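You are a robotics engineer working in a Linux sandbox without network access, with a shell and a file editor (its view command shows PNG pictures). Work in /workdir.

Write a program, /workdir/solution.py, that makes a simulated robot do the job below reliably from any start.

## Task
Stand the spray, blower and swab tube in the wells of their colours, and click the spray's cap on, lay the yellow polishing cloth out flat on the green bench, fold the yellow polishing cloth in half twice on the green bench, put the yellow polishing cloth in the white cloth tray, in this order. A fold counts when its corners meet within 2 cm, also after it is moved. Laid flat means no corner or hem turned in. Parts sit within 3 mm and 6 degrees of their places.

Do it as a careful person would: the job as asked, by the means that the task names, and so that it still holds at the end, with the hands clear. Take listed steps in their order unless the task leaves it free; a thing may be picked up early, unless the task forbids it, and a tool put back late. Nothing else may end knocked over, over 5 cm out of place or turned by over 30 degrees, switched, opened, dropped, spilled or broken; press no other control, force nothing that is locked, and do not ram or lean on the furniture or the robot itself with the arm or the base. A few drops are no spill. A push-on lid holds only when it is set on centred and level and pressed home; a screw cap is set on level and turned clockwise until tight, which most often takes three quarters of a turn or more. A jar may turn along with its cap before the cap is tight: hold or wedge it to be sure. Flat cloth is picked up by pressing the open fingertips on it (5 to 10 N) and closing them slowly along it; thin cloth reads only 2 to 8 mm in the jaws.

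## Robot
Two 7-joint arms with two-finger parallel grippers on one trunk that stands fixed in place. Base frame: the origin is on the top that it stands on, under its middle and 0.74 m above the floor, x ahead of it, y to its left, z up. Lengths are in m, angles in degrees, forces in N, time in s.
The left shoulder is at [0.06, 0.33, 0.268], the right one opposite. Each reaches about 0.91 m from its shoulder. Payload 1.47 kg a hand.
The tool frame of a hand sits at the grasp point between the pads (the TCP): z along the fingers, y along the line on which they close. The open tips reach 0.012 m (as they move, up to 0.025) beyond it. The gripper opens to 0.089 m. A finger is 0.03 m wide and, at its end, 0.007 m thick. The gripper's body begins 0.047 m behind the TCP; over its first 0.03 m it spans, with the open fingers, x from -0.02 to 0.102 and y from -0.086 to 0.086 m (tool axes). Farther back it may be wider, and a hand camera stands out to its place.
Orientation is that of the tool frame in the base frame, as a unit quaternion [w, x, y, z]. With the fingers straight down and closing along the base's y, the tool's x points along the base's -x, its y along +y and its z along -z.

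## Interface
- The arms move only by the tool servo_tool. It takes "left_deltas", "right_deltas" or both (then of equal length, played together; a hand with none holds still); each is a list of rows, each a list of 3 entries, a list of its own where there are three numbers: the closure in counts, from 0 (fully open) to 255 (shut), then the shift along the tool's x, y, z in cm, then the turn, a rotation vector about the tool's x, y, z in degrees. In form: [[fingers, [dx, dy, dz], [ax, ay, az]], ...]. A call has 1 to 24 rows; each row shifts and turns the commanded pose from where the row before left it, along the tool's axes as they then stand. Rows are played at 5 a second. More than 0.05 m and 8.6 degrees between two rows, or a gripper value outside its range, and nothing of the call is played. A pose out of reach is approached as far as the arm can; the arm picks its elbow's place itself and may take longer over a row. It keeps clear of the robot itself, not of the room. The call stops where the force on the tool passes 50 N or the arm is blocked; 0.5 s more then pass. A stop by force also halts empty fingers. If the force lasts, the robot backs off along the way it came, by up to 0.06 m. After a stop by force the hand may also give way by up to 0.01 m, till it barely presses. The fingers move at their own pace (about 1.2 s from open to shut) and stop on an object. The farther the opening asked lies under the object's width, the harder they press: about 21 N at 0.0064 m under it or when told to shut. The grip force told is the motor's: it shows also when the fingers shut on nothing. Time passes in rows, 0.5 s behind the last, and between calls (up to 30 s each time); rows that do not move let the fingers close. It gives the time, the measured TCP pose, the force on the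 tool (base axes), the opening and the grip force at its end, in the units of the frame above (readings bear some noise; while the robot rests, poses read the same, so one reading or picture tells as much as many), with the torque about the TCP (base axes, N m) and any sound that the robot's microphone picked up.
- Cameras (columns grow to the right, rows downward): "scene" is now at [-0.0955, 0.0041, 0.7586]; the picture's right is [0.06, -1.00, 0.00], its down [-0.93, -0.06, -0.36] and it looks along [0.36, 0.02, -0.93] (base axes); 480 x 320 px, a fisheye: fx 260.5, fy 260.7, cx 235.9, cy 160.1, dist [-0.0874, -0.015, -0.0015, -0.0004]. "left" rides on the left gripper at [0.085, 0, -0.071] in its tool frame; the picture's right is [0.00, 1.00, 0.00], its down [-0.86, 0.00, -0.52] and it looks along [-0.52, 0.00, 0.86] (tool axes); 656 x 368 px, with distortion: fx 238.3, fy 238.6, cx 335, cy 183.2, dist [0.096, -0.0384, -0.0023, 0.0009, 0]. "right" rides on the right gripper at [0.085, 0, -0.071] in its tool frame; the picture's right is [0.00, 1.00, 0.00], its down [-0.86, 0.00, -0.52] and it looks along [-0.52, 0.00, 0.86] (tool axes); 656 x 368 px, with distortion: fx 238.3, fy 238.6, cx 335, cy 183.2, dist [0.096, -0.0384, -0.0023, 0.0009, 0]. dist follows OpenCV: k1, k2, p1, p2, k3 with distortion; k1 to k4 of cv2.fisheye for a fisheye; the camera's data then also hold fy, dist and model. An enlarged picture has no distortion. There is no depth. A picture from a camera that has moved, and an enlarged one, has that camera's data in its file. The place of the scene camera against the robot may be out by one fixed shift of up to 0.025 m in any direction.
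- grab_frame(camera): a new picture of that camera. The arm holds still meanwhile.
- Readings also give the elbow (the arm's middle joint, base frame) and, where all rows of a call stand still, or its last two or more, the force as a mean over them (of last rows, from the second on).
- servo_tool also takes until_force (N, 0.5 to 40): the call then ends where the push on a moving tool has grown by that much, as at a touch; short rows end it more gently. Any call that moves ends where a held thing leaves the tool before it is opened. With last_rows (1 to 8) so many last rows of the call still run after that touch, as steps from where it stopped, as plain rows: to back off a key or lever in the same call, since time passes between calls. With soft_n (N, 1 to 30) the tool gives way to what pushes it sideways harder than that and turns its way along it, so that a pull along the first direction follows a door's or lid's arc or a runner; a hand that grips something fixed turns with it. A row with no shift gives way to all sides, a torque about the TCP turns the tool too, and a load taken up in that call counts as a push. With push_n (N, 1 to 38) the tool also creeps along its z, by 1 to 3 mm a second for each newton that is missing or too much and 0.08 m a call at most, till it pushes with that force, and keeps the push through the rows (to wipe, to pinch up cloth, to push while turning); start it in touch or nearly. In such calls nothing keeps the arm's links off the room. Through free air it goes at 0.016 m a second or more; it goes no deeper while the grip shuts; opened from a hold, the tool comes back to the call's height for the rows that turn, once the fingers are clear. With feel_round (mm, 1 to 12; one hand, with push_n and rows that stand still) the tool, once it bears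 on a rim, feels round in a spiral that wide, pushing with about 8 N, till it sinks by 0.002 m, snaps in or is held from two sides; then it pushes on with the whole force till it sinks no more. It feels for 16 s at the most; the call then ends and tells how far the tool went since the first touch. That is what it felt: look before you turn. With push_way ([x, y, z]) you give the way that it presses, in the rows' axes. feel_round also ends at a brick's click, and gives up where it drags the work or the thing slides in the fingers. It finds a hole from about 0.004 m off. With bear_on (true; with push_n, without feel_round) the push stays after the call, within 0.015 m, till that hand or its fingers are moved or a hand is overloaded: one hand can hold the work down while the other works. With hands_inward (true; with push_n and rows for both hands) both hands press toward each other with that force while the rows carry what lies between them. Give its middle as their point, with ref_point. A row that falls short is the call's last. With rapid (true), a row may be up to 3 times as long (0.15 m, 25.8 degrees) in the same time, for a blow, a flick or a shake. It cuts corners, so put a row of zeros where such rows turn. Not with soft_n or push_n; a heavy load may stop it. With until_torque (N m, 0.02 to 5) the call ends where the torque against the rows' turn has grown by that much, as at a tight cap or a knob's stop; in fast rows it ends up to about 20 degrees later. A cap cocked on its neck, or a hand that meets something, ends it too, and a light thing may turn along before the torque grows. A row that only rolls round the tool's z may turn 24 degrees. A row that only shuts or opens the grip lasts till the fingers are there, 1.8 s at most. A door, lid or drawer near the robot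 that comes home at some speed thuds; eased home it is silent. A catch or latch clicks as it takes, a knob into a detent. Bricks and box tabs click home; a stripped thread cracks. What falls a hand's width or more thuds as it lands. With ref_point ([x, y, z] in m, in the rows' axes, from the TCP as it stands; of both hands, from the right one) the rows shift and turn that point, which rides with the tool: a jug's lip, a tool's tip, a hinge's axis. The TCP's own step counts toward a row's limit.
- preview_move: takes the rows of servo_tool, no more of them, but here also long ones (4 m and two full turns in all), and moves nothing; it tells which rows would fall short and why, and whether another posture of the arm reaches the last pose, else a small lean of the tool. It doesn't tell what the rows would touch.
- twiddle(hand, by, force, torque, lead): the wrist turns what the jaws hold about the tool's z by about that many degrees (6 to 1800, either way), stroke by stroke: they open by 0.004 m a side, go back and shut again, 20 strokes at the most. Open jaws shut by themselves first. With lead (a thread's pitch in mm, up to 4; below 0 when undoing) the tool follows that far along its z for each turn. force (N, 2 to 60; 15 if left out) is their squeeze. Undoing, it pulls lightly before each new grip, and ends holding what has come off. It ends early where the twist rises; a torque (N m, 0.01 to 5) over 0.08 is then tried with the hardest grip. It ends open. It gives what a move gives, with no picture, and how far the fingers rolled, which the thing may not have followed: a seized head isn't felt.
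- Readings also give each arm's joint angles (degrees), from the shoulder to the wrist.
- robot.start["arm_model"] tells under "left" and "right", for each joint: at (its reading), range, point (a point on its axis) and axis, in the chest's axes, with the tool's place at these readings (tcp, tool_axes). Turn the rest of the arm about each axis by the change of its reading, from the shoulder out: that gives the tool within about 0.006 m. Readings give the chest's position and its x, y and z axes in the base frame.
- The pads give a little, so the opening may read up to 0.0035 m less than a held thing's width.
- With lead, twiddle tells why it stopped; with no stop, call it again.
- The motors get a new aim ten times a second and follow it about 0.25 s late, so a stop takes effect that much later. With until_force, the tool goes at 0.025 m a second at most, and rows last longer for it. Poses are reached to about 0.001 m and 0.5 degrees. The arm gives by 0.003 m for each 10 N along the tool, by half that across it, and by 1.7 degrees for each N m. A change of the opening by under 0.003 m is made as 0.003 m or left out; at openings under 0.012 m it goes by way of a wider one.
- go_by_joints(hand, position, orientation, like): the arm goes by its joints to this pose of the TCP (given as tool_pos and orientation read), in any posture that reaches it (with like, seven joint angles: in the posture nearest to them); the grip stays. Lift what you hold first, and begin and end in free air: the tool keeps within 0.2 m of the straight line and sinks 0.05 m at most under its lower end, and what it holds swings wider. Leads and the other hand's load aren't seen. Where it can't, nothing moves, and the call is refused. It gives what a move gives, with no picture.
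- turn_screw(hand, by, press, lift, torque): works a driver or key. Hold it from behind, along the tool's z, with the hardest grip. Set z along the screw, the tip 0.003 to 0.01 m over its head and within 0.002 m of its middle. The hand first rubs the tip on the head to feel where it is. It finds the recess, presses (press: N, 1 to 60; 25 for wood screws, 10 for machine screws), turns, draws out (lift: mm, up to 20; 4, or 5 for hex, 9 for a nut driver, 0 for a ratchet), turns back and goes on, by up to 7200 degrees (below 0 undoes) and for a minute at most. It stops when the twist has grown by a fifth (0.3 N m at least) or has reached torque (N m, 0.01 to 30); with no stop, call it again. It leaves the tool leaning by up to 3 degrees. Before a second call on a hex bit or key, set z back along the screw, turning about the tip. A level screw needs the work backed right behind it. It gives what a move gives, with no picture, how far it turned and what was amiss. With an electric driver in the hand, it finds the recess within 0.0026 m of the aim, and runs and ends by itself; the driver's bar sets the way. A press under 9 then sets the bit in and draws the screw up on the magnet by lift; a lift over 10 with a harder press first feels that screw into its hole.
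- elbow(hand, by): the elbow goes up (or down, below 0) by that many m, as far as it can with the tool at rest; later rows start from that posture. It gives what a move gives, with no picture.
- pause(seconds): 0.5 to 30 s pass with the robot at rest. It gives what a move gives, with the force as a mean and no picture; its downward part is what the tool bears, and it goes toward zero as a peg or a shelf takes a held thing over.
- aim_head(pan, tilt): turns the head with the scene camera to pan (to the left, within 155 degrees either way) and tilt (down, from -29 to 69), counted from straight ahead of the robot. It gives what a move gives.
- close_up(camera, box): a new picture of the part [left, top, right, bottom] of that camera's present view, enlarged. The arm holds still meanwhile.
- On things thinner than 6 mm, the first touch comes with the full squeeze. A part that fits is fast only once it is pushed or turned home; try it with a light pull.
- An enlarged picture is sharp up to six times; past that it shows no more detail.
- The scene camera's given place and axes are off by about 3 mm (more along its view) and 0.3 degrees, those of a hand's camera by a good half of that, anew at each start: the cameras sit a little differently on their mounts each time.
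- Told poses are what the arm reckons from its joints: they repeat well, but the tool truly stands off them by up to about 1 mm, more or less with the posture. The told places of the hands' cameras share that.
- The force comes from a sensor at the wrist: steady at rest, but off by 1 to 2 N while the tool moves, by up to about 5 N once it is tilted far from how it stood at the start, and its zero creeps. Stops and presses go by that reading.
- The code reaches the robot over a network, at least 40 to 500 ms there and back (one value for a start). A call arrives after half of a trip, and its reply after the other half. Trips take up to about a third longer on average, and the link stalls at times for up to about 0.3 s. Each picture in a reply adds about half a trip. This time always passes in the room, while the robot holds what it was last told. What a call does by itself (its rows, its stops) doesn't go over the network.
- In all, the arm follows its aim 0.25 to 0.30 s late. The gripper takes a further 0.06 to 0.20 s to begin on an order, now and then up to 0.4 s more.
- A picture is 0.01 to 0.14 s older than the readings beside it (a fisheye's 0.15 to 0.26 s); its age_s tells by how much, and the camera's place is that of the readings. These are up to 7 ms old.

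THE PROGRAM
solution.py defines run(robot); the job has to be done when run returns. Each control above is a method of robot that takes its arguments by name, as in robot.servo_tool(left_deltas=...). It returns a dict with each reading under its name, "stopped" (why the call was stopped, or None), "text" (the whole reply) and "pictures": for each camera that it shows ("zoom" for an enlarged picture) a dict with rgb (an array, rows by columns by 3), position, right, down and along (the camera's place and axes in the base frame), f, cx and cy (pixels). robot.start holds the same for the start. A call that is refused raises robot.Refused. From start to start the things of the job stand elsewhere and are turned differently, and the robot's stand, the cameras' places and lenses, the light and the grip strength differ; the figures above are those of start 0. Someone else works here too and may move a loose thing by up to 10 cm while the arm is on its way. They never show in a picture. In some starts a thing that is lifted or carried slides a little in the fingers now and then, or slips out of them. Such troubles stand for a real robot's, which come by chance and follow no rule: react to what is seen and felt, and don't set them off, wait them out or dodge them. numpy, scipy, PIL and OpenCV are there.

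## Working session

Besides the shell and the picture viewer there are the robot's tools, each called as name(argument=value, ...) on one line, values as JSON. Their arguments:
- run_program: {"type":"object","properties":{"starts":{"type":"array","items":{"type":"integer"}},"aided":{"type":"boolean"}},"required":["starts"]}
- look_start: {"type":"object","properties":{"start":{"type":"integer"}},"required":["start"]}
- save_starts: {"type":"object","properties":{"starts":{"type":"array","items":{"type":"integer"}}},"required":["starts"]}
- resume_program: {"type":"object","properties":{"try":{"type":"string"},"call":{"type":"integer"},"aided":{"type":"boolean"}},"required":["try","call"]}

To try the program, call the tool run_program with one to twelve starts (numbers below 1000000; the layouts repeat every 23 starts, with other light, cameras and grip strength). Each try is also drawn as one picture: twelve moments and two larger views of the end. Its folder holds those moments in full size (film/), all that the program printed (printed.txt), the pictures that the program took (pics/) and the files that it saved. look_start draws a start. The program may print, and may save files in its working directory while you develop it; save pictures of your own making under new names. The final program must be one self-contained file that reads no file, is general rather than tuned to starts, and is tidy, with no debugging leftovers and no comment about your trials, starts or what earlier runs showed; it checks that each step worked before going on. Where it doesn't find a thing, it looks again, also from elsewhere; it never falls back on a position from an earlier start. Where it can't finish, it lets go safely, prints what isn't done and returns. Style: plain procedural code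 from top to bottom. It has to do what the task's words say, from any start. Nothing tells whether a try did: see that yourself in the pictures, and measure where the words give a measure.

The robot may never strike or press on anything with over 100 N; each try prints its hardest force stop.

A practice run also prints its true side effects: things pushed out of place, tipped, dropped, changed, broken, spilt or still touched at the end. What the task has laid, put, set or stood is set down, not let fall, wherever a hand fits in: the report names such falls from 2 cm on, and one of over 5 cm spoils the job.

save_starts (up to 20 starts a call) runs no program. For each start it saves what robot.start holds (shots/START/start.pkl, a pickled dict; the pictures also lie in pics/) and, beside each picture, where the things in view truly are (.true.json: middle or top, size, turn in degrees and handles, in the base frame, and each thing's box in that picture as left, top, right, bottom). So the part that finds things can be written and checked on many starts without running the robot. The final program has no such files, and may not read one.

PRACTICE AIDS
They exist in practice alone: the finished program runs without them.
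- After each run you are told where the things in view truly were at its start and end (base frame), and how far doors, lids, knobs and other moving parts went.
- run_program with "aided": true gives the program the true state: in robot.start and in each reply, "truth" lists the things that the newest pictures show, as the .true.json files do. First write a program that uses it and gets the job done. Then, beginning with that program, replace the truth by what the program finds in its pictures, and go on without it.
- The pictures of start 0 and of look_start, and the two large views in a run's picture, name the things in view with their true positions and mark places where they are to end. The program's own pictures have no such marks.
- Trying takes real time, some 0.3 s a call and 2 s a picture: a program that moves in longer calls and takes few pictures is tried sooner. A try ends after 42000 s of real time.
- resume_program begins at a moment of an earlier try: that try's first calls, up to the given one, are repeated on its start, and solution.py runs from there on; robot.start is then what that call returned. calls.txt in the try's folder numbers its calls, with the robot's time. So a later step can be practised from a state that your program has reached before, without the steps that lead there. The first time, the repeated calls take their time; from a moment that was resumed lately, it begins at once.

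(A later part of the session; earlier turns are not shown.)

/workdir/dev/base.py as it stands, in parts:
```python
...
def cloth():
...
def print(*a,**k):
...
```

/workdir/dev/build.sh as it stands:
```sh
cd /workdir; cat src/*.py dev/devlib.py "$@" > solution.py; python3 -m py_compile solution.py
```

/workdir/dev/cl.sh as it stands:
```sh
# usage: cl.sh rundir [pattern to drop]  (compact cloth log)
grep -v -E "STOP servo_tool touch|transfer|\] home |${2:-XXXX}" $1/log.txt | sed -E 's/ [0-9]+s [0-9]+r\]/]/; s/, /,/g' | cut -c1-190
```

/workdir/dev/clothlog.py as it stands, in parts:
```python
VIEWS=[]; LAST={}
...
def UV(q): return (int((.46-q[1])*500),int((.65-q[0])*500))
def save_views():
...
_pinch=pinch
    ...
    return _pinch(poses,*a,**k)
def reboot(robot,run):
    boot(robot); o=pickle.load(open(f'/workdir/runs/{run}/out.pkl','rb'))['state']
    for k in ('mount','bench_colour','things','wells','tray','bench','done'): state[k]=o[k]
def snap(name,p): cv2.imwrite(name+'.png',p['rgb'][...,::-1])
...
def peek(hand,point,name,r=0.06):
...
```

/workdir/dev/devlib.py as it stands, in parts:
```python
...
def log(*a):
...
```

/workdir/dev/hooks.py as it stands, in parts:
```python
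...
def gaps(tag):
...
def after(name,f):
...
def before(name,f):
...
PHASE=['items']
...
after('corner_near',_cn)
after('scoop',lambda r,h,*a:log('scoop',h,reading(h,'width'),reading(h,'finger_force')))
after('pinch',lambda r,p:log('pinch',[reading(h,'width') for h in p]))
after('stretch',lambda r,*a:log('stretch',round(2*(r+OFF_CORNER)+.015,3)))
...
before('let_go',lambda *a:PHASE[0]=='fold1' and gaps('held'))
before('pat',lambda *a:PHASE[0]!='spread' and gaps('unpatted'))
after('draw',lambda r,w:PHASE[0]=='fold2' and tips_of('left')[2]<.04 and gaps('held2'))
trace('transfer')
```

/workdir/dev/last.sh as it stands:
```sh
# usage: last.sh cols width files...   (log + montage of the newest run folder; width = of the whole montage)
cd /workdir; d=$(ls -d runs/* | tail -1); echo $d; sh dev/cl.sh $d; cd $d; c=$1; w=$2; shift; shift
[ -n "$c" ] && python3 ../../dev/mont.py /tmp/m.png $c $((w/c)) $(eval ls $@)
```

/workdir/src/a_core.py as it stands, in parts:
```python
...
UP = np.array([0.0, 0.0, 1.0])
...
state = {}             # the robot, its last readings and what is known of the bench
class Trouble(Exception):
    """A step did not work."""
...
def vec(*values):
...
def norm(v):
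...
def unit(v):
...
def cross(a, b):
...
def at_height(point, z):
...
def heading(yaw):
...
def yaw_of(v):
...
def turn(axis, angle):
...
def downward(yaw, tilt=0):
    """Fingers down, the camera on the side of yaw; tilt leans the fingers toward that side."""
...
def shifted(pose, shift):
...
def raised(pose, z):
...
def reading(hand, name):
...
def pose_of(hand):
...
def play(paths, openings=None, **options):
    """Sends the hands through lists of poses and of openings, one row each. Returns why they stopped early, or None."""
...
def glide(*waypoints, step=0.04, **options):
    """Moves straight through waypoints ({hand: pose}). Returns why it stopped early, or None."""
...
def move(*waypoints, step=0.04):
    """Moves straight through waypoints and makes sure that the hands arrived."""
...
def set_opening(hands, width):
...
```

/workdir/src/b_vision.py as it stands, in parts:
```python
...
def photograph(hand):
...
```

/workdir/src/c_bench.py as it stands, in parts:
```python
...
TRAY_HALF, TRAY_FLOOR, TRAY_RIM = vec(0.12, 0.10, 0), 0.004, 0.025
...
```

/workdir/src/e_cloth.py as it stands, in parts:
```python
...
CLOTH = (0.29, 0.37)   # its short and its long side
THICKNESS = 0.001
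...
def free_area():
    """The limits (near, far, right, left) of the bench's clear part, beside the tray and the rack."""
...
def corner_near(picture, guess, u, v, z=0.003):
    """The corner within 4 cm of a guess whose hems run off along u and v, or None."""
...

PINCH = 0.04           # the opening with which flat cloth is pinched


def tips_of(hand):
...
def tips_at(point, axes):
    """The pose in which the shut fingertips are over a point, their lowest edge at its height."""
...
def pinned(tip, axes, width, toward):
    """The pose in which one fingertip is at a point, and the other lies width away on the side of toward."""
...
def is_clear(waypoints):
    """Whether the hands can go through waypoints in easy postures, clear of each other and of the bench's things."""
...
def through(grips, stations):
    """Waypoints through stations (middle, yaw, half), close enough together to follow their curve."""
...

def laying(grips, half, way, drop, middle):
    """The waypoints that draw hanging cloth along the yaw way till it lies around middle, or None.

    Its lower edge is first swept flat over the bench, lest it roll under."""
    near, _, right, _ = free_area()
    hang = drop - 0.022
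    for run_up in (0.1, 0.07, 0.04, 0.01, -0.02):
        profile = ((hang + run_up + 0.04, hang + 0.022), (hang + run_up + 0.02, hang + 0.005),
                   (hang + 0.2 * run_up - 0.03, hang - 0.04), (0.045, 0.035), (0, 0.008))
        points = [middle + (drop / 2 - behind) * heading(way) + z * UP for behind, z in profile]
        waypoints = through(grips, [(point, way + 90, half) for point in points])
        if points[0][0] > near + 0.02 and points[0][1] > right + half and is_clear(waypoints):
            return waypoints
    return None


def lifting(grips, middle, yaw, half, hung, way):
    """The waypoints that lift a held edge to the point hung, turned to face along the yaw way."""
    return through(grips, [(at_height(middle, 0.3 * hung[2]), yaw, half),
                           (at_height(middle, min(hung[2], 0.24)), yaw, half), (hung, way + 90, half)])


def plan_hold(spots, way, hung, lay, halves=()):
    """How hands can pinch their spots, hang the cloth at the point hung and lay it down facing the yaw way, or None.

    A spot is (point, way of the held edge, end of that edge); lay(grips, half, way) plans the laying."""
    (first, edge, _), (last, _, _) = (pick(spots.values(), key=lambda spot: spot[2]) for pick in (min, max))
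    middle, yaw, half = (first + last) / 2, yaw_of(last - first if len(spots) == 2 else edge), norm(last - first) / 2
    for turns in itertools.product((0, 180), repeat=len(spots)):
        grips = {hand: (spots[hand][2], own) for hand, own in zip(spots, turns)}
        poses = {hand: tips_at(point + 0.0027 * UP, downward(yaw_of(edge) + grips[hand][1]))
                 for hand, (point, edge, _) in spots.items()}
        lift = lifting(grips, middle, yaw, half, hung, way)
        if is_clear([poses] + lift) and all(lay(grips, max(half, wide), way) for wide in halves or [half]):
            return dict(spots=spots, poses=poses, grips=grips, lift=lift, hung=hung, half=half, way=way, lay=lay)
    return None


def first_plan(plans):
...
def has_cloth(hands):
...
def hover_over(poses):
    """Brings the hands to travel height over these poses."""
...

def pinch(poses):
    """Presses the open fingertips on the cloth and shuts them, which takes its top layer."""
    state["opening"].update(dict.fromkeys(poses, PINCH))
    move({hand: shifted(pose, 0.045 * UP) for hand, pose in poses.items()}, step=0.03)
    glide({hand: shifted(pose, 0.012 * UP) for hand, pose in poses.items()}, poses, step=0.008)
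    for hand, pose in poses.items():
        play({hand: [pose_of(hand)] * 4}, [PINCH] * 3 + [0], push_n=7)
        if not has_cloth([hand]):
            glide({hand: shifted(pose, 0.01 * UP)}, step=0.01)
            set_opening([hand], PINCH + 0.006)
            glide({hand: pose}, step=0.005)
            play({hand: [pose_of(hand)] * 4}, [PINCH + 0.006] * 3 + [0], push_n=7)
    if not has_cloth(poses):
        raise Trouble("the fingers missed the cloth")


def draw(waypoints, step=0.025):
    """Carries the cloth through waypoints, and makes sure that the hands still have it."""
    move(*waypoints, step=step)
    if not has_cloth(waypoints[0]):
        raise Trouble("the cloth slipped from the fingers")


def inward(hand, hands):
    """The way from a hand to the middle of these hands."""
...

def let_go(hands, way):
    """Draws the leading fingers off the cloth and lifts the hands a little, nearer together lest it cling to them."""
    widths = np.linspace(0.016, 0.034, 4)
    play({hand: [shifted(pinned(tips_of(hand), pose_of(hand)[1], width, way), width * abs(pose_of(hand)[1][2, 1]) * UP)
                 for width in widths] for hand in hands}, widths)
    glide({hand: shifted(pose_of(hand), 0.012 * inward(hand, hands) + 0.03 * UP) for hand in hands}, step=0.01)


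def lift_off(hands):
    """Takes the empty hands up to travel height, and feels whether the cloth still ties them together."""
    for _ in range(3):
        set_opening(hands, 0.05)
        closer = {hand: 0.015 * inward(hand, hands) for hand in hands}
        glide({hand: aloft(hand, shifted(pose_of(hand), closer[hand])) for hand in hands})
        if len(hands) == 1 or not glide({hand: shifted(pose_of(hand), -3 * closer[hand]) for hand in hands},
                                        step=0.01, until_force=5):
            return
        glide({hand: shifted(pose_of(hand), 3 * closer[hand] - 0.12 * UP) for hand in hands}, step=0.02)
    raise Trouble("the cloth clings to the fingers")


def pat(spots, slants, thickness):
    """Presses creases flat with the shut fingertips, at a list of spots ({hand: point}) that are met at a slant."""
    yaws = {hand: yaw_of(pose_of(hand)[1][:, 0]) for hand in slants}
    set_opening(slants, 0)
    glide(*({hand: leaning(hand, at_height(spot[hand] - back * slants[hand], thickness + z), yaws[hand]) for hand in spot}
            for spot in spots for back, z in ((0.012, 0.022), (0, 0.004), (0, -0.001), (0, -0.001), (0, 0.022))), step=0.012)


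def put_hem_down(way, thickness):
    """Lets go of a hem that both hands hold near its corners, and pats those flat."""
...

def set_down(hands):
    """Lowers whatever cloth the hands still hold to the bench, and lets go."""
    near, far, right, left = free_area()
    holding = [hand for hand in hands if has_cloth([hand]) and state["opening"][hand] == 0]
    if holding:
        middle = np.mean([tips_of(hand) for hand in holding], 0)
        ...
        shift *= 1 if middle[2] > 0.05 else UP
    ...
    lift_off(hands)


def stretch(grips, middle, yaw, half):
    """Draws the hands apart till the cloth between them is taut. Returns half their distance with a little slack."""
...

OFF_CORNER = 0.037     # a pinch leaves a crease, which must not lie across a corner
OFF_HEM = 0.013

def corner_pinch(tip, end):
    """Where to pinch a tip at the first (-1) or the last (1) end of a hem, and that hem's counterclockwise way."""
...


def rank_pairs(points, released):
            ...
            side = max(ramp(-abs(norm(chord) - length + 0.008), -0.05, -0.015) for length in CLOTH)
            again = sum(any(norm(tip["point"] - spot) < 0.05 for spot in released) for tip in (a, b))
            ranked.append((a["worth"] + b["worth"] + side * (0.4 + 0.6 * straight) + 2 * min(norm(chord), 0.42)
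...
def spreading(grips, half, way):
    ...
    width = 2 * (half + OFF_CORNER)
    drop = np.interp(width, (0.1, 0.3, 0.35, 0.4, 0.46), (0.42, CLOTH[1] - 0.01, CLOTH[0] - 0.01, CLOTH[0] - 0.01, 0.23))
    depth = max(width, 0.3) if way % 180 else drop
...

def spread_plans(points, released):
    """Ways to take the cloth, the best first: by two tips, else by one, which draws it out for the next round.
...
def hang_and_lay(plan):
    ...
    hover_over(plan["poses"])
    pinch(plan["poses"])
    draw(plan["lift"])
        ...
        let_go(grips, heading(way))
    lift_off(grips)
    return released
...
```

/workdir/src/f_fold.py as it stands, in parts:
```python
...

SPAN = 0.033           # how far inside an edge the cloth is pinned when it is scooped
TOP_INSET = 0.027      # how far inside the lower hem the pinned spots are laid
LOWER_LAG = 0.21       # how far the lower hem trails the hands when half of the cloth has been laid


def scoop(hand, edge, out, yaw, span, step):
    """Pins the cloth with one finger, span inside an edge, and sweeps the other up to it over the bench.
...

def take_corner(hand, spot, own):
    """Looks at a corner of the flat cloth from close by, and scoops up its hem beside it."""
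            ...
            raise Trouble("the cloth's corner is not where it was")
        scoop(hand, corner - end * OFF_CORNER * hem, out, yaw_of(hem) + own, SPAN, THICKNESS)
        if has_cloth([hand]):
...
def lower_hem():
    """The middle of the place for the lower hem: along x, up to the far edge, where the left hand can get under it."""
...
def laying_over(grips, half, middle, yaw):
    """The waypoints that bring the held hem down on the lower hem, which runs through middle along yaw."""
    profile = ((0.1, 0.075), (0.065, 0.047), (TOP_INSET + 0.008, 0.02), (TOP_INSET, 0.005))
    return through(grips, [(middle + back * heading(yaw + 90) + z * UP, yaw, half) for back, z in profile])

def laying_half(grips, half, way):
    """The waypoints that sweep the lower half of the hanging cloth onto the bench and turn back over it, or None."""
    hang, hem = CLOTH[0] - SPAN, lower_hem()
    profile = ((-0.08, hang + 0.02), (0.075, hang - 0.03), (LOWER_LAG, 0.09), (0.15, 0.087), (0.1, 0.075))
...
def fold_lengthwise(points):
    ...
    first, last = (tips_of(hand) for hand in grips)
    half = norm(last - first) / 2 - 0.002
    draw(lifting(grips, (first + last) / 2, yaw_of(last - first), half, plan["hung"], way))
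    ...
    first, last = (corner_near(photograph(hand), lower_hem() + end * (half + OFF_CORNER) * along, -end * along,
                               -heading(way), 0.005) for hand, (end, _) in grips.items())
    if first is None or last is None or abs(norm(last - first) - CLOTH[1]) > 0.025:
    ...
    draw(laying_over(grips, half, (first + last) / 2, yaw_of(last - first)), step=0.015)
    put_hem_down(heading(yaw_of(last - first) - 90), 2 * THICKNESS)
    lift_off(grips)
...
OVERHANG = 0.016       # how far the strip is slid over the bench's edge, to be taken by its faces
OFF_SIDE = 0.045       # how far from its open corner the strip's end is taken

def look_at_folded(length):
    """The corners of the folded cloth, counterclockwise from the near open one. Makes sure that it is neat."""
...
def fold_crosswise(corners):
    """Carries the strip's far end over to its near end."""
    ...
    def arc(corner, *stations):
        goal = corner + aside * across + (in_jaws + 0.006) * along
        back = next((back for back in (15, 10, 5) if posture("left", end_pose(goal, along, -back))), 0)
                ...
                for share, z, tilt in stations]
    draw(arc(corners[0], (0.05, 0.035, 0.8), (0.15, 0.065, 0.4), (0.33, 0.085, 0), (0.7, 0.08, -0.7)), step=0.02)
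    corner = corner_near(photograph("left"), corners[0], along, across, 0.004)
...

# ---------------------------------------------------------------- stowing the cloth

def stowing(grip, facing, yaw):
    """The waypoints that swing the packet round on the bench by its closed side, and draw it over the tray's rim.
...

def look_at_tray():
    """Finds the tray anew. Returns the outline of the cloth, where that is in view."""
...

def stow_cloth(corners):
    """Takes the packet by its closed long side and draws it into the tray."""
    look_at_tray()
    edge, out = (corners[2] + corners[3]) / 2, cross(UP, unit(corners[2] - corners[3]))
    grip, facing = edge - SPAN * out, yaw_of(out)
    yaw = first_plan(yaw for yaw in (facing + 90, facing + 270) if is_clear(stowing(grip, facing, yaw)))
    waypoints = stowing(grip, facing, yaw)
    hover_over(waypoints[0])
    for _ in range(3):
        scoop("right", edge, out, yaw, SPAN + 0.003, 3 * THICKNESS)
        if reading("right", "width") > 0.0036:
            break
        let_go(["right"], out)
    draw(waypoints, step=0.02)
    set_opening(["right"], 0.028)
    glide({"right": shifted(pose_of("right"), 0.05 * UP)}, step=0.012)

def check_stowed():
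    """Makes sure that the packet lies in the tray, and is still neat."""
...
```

View /tmp/m.png

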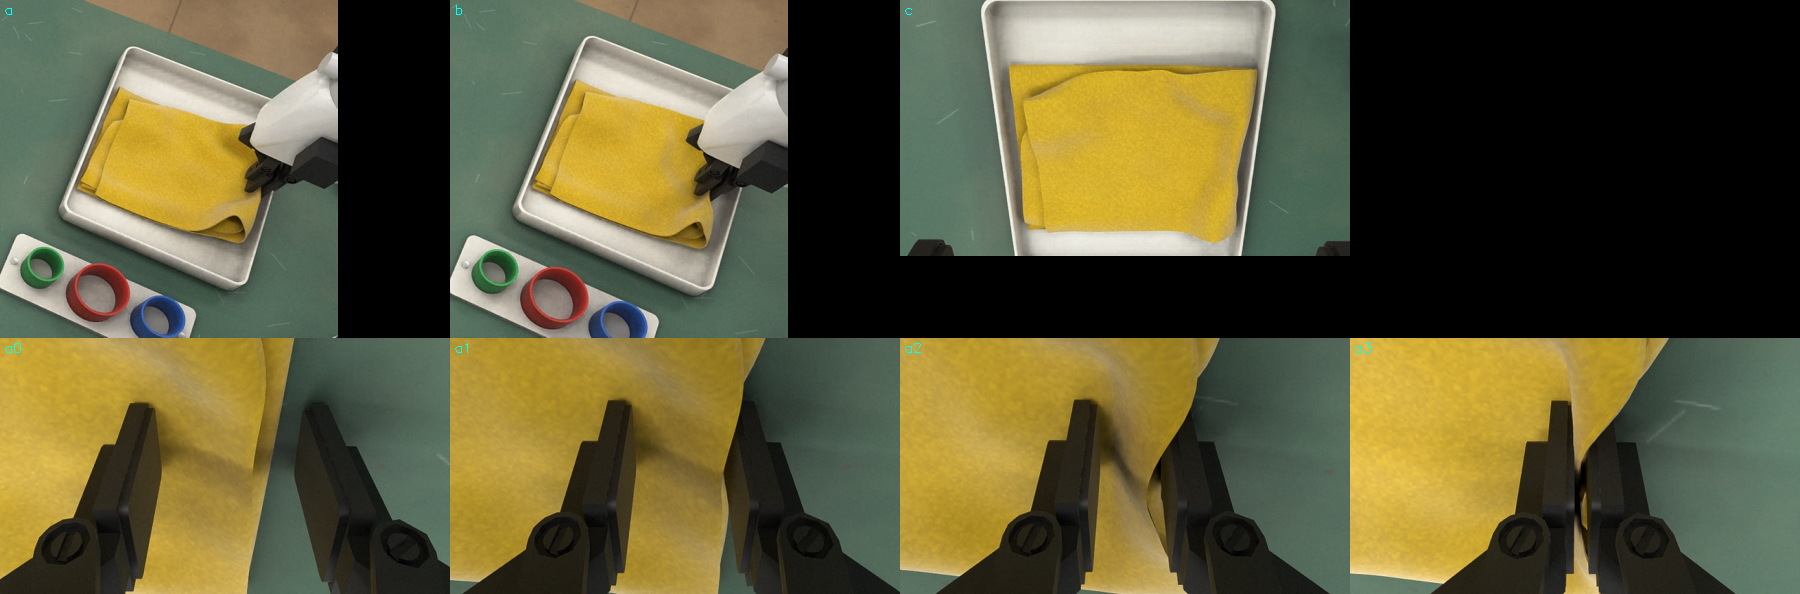

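```bash
cd /workdir
cp -r src dev/src_051; python3 - <<'E'
s=open('src/e_cloth.py').read()
def cut(s,a,b,new):
    i=s.index(a); j=s.index(b,i); return s[:i]+new+s[j:]
s=s.replace('''PINCH = 0.04           # the opening with which flat cloth is pinched
''','''PINCH = 0.036          # the opening with which flat cloth is pinched
OFF_HEM = 0.044        # how far inside a hem the inner finger stands then, so that the outer one bears on the hem
OFF_CORNER = 0.037     # how far from a corner a hem is pinched
''')
s=cut(s,'def laying(','def lifting(','''def landing(hem, way):
    """The points through which the fingertips bring a held hem down on a point, facing the yaw way."""
    profile = ((0.03, 0.04), (-0.005, 0.022), (-0.004, 0.013), (0, 0.005))
    return [hem - (OFF_HEM + behind) * heading(way) + z * UP for behind, z in profile]


def laying(grips, half, way, length, hem):
    """The waypoints that draw hanging cloth along the yaw way till its held hem lies at a point, or None.

    Its lower edge is first swept flat over the bench, lest it roll under."""
    near, _, right, _ = free_area()
    hang = length - OFF_HEM
    for run_up in (0.1, 0.07, 0.04, 0.01, -0.02):
        profile = ((run_up + 0.04, hang + 0.022), (run_up + 0.02, hang + 0.005), (0.2 * run_up - 0.03, hang - 0.04))
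        points = [hem - (length + behind) * heading(way) + z * UP for behind, z in profile] + landing(hem, way)
        waypoints = through(grips, [(point, way + 90, half) for point in points])
        if points[0][0] > near + 0.02 and points[0][1] > right + half and is_clear(waypoints):
            return waypoints
    return None


''')
s=s.replace('''        poses = {hand: tips_at(point + 0.0027 * UP, downward(yaw_of(edge) + grips[hand][1]))
                 for hand, (point, edge, _) in spots.items()}''','''        poses = {hand: pinned(point + 0.003 * UP, downward(yaw_of(edge) + grips[hand][1]), PINCH, cross(edge, UP))
                 for hand, (point, edge, _) in spots.items()}''')
s=cut(s,'def pinch(','def draw(','''def pinch(hand, point, out, yaw, width=PINCH, step=0.0):
    """Pins the cloth at a point with one finger, and sweeps the other up to it from the side of out.

    The hand rolls where the pinning finger stands higher by a step. Returns whether it has taken cloth."""
    def pose(opening, z):
        roll = np.degrees(np.arcsin(step / (max(opening, 0.025) + 0.007)))
        return pinned(at_height(point, step + z), turn(cross(UP, out), roll) @ downward(yaw), opening, out)
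    state["opening"][hand] = width
    move({hand: pose(width, 0.04)}, step=0.03)
    set_opening([hand], width)
    glide({hand: pose(width, 0.012)}, {hand: pose(width, 0.003)}, step=0.007)
    play({hand: [pose_of(hand)] * 4}, push_n=7, bear_on=True)
    z, openings = pose_of(hand)[0][2] - pose(width, 0)[0][2], np.r_[np.linspace(width, 0.012, 9), [0] * 4]
    play({hand: [pose(opening, z) for opening in openings]}, openings, push_n=7)
    if not has_cloth([hand]):
        glide({hand: raised(pose_of(hand), 0.06)}, step=0.015)
    return has_cloth([hand])


''')
s=cut(s,'def let_go(','def lift_off(','''def let_go(hands, way):
    """Draws the leading fingers away; where the hands are level and low, pressed down so that they smooth the pinch out.

    Then lifts the hands a little, nearer together lest the cloth cling to them."""
    widths = np.r_[[0] * 3, np.linspace(0.012, PINCH + 0.003, 9), [PINCH + 0.003] * 2]
    for hand in hands:
        tips, axes = tips_of(hand), pose_of(hand)[1]
        press = dict(push_n=5) if tips[2] < 0.01 and abs(axes[2, 1]) < 0.02 else {}
        play({hand: [shifted(pinned(tips, axes, width, way), (not press) * width * abs(axes[2, 1]) * UP)
                     for width in widths]}, widths, **press)
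    glide({hand: shifted(pose_of(hand), 0.005 * UP) for hand in hands},
          {hand: shifted(pose_of(hand), 0.012 * inward(hand, hands) + 0.035 * UP) for hand in hands}, step=0.01)


''')
s=cut(s,'def pat(','def set_down(','')
s=cut(s,'OFF_CORNER = 0.037     # a pinch','def corner_pinch','')
s=cut(s,'    drop = np.interp(width','def spread_plans','''    length = np.interp(width, (0.1, 0.3, 0.35, 0.4, 0.46), (0.43, CLOTH[1], CLOTH[0], CLOTH[0], 0.24))
    middle = vec(far - 0.03 - (max(width, 0.32) if way % 180 else length) / 2, (right + left) / 2 - 0.01, 0)
    return laying(grips, half, way, length, middle + length / 2 * heading(way))


''')
s=cut(s,'    pinch(plan["poses"])','    lift_off(grips)','''    for hand, (point, hem, _) in plan["spots"].items():
        out, yaw = cross(hem, UP), yaw_of(hem) + grips[hand][1]
        if not (pinch(hand, point, out, yaw) or pinch(hand, point + 0.008 * out, out, yaw, PINCH + 0.006)):
            raise Trouble("the fingers missed the cloth")
    draw(plan["lift"])
    half = half and stretch(grips, plan["hung"], way + 90, half)
    draw(first_plan(plan["lay"](grips, half + more, way) for more in (0, 0.004, 0.008)))
    released = [at_height(tips_of(hand), 0) for hand in grips]
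    let_go(grips, heading(way))
''')
s=s.replace("again = sum(any(norm(tip[\"point\"] - spot) < 0.05 for spot","again = sum(any(norm(tip[\"point\"] - spot) < 0.075 for spot")
open('src/e_cloth.py','w').write(s)

s=open('src/f_fold.py').read()
s=cut(s,'SPAN = 0.033','def take_corner','''LOWER_LAG = 0.21       # how far the lower hem trails the hands when half of the cloth has been laid


''')
s=cut(s,'        scoop(hand, corner','    raise Trouble("the fingers','''        if pinch(hand, point + at_height(corner - guess, 0), out, yaw_of(hem) + own):
            return
''')
s=cut(s,'    profile = ((0.1, 0.075), (0.065','def laying_half','''    points = [middle - 0.1 * heading(yaw - 90) + 0.075 * UP] + landing(middle + 0.002 * heading(yaw - 90), yaw - 90)
    return through(grips, [(point, yaw, half) for point in points])


''')
s=s.replace("CLOTH[0] - SPAN, lower_hem()","CLOTH[0] - OFF_HEM, lower_hem()")
s=s.replace("half = norm(last - first) / 2 - 0.002","half = max(norm(last - first) / 2 - 0.001, CLOTH[1] / 2 - OFF_CORNER - 0.004)")
s=s.replace("-heading(way), 0.005)","-heading(way), 0.002)")
s=s.replace("put_hem_down(heading(yaw_of(last - first) - 90), 2 * THICKNESS)","let_go(grips, heading(yaw_of(last - first) - 90))")
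s=s.replace("OFF_SIDE = 0.045 ","OFF_SIDE = 0.065 ")
s=cut(s,'    draw(arc(corners[0]','# ---------------------------------------------------------------- stowing','''    draw(arc(corners[0], (0.05, 0.035, 0.8), (0.15, 0.065, 0.4), (0.33, 0.085, 0), (0.7, 0.08, -0.7), (0.85, 0.06, -1)),
         step=0.02)
    corner = corner_near(photograph("left"), corners[0], along, across, 0.004)
    corner = corners[0] if corner is None or norm(corner - corners[0]) > 0.02 else corner
    draw(arc(corner, (0.94, 0.04, -1), (1, 0.022, -1)), step=0.015)
    let_go(["left"], -along)


''')
s=s.replace("(in_jaws + 0.006) * along","(in_jaws + 0.01) * along")
s=cut(s,'def stowing(','def look_at_tray','''OFF_CREASE = 0.04      # how far inside its last crease the packet is pinned


def stowing(grip, facing, trail, own):
    """The waypoints that swing the packet round on the bench and draw it over the tray's rim; trail is its length behind the grip.

    It is kept low all the way: hanging, its layers would shift."""
    x, y, tray_yaw = state["tray"]
    way = min((tray_yaw + 90, tray_yaw - 90), key=lambda way: heading(way)[1])
    inside = TRAY_HALF[1] - 0.004
    end = min(trail + 0.011 - inside, inside - 0.024)
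    line = [vec(x, y, z) + ahead * heading(way)
            for ahead, z in ((-0.2, 0.012), (-0.15, 0.042), (0, 0.042), (end + 0.004, 0.038), (end, 0.012))]
    stations = [(at_height(grip, 0.012), facing), (at_height(grip, 0.012) + 0.035 * heading(facing - 35), facing - 45)]
    stations += [(point, way - 2) for point in line]
    return through({"right": (0, own)}, [(point, yaw, 0) for point, yaw in stations])


''')
s=cut(s,'def stow_cloth','def check_stowed','''def stow_cloth(corners):
    """Takes the packet by its last crease, which encloses all layers, and draws it into the tray."""
    look_at_tray()
    out = unit(corners[1] - corners[0] + corners[2] - corners[3])
    grip = (corners[1] + corners[2]) / 2 - OFF_CREASE * out
    waypoints = stowing(grip, yaw_of(out), ((grip - corners) @ out).max(), 90)
    hover_over(waypoints[0])
    if not pinch("right", grip, out, yaw_of(out) + 90, OFF_CREASE + 0.01, 4 * THICKNESS):
        raise Trouble("the fingers missed the cloth")
    draw(waypoints, step=0.02)
    set_opening(["right"], reading("right", "width") + 0.012)
    glide({"right": shifted(pose_of("right"), 0.05 * UP)}, step=0.012)


''')
open('src/f_fold.py','w').write(s)

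s=open('dev/hooks.py').read()
s=s.replace("after('scoop',lambda r,h,*a:log('scoop',h,reading(h,'width'),reading(h,'finger_force')))\n","")
s=s.replace("after('pinch',lambda r,p:log('pinch',[reading(h,'width') for h in p]))","after('pinch',lambda r,h,*a:log('pinch',h,reading(h,'width')))")
s=s.replace("before('pat',lambda *a:PHASE[0]!='spread' and gaps('unpatted'))\n","")
open('dev/hooks.py','w').write(s)
s=open('dev/clothlog.py').read()
s=cut(s,'def pinch(poses','def reboot','''def pinch(h,q,out,*a,**k):
    if VIEWS: cv2.line(VIEWS[-1],UV(q),UV(q+out*.036),(0,0,0) if h=='left' else (255,0,255),2); save_views()
    return _pinch(h,q,out,*a,**k)
''')
s=s.replace("'bench','done'): state[k]=o[k]","'bench','done'): state[k]=o[k]")
open('dev/clothlog.py','w').write(s)
E
cat > dev/e30.py <<'E'
def run(robot):
    reboot(robot,'028_start1')
    try:
        fold_crosswise(look_at_folded(CLOTH[1])); c=look_at_folded(CLOTH[1]/2); peek('left',c.mean(0),'a',.1); stow_cloth(c); check_stowed()
    except Trouble as t: log('TROUBLE',t); print(t)
    peek('right',vec(*state['tray'][:2],0),'c',.11)
E
sh dev/build.sh dev/clothlog.py dev/hooks.py dev/e30.py
```

```text
(no output)
```

resume_program(try="052_start1", call=109, aided=true)

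```text
start 1: the program ran to its end; ended at 310 s after 52 calls; force stops 0; side effects: none; picture: runs/056_start1/film.png
truly, at the start (base frame, m): cleaner spray middle [0.275, -0.362, 0.055], turned 29.0 degrees; dust blower middle [0.118, -0.224, 0.063], turned -90.0 degrees; swab tube middle [0.587, -0.326, 0.045], turned -157.0 degrees; spray cap middle [0.51, -0.358, 0.015], turned -42.0 degrees; yellow polishing cloth middle [0.262, 0.199, 0.02], its own corners [[0.325, 0.157, 0.001], [0.372, 0.218, 0.014], [0.195, 0.275, 0.001], [0.24, 0.071, 0.003]], 23% lying open; green bench top [0.21, 0.05, 0.0], turned 90.0 degrees; white cloth tray top [0.43, -0.17, 0.004], turned 90.0 degrees; white cloth tray middle [0.43, -0.17, 0.013], turned 90.0 degrees
truly, at the end (base frame, m): cleaner spray middle [0.275, -0.362, 0.055], turned 29.0 degrees; dust blower middle [0.118, -0.224, 0.063], turned -90.0 degrees; swab tube middle [0.587, -0.326, 0.045], turned -157.0 degrees; spray cap middle [0.51, -0.358, 0.015], turned -42.0 degrees; yellow polishing cloth middle [0.416, -0.188, 0.012], its own corners [[0.34, -0.109, 0.011], [0.338, -0.124, 0.014], [0.343, -0.092, 0.007], [0.343, -0.102, 0.01]], 25% lying open; green bench top [0.21, 0.05, 0.0], turned 90.0 degrees; white cloth tray top [0.43, -0.17, 0.004], turned 90.0 degrees; white cloth tray middle [0.43, -0.17, 0.013], turned 90.0 degrees; red test lead middle [0.258, 0.66, 0.003]; red plug middle [0.131, 0.634, 0.006], turned 90.0 degrees; red plug middle [0.131, 0.686, 0.006], turned 90.0 degrees; yellow test lead middle [0.258, 0.776, 0.003]; yellow plug middle [0.134, 0.75, 0.006], turned 90.0 degrees; yellow plug middle [0.134, 0.802, 0.006], turned 90.0 degrees
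the cloth does not lie in the tray
```

```bash
cd /workdir; sh dev/last.sh 2 1600 'a.png c.png'
```

```text
runs/056_start1
[3] shape [144,371,146,382] 5 open 0.51 [[215,196],[223,52],[594,51],[597,197]]
[3] == fold2
[9] slid 33
[13] shape [374,146,381,143] 6 open 0.51 [[246,67],[619,47],[629,193],[248,210]]
[18] clamp 25 0.0029
[19] clamped [[615,53,20],[621,49,9],[246,66,7],[252,69,9]] gaps [13,375,7,364] [369,370] tips [[613,113,5]]
[21] corner [0,-3] truth-found [[-1,2,7],[6,6,9]]
[23] held2 [[244,73,29],[251,67,24],[245,65,6],[249,69,7]] gaps [10,19,6,23] [24,17] tips [[269,128,22]]
[26] FOLD2 [[238,70,2],[246,65,11],[245,64,5],[249,68,6]] gaps [13,6,6,12] [10,7] tips []
[31] shape [183,152,198,145] 6 open 0.26 [[238,67],[420,54],[434,206],[236,212]]
[32] == stow
[42] pinch right 0.004
[47] END [[340,-109,11],[338,-124,14],[343,-92,7],[343,-102,10]] gaps [15,33,10,8] [18,23] tips [[426,-243,59]]
[51] TROUBLE the cloth does not lie in the tray
```

View /tmp/m.png

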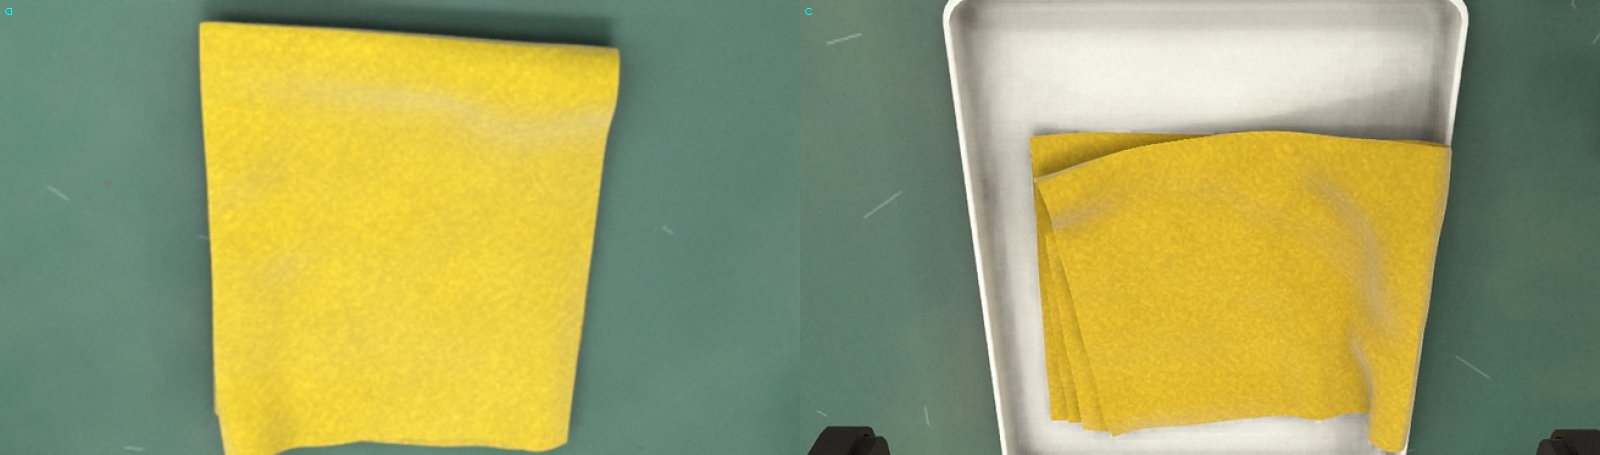

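```bash
cd /workdir; wc -l src/*.py dev/*.py | tail -60
```

```text
   250 src/a_core.py
   171 src/b_vision.py
   229 src/c_bench.py
   315 src/d_items.py
   398 src/e_cloth.py
   227 src/f_fold.py
    61 src/z_main.py
    87 dev/base.py
    67 dev/clothlog.py
    43 dev/devlib.py
    27 dev/e1.py
    18 dev/e10.py
    14 dev/e11.py
    19 dev/e12.py
    29 dev/e13.py
     5 dev/e14.py
    27 dev/e15.py
     6 dev/e16.py
    10 dev/e17.py
     8 dev/e18.py
    18 dev/e19.py
    18 dev/e2.py
    16 dev/e20.py
    22 dev/e21.py
    24 dev/e22.py
    29 dev/e23.py
    17 dev/e24.py
    13 dev/e25.py
    28 dev/e26.py
    42 dev/e27.py
    22 dev/e28.py
    18 dev/e29.py
    24 dev/e3.py
     6 dev/e30.py
    22 dev/e4.py
    18 dev/e5.py
    22 dev/e6.py
    16 dev/e7.py
    23 dev/e8.py
    16 dev/e9.py
    22 dev/heaptest.py
    39 dev/hooks.py
    69 dev/kin.py
     1 dev/model.py
    12 dev/mont.py
    28 dev/off.py
    17 dev/ov.py
    48 dev/plantest.py
     5 dev/redo.py
    11 dev/t_kin.py
    12 dev/v1.py
    10 dev/views.py
    28 dev/vis.py
  2727 total
```

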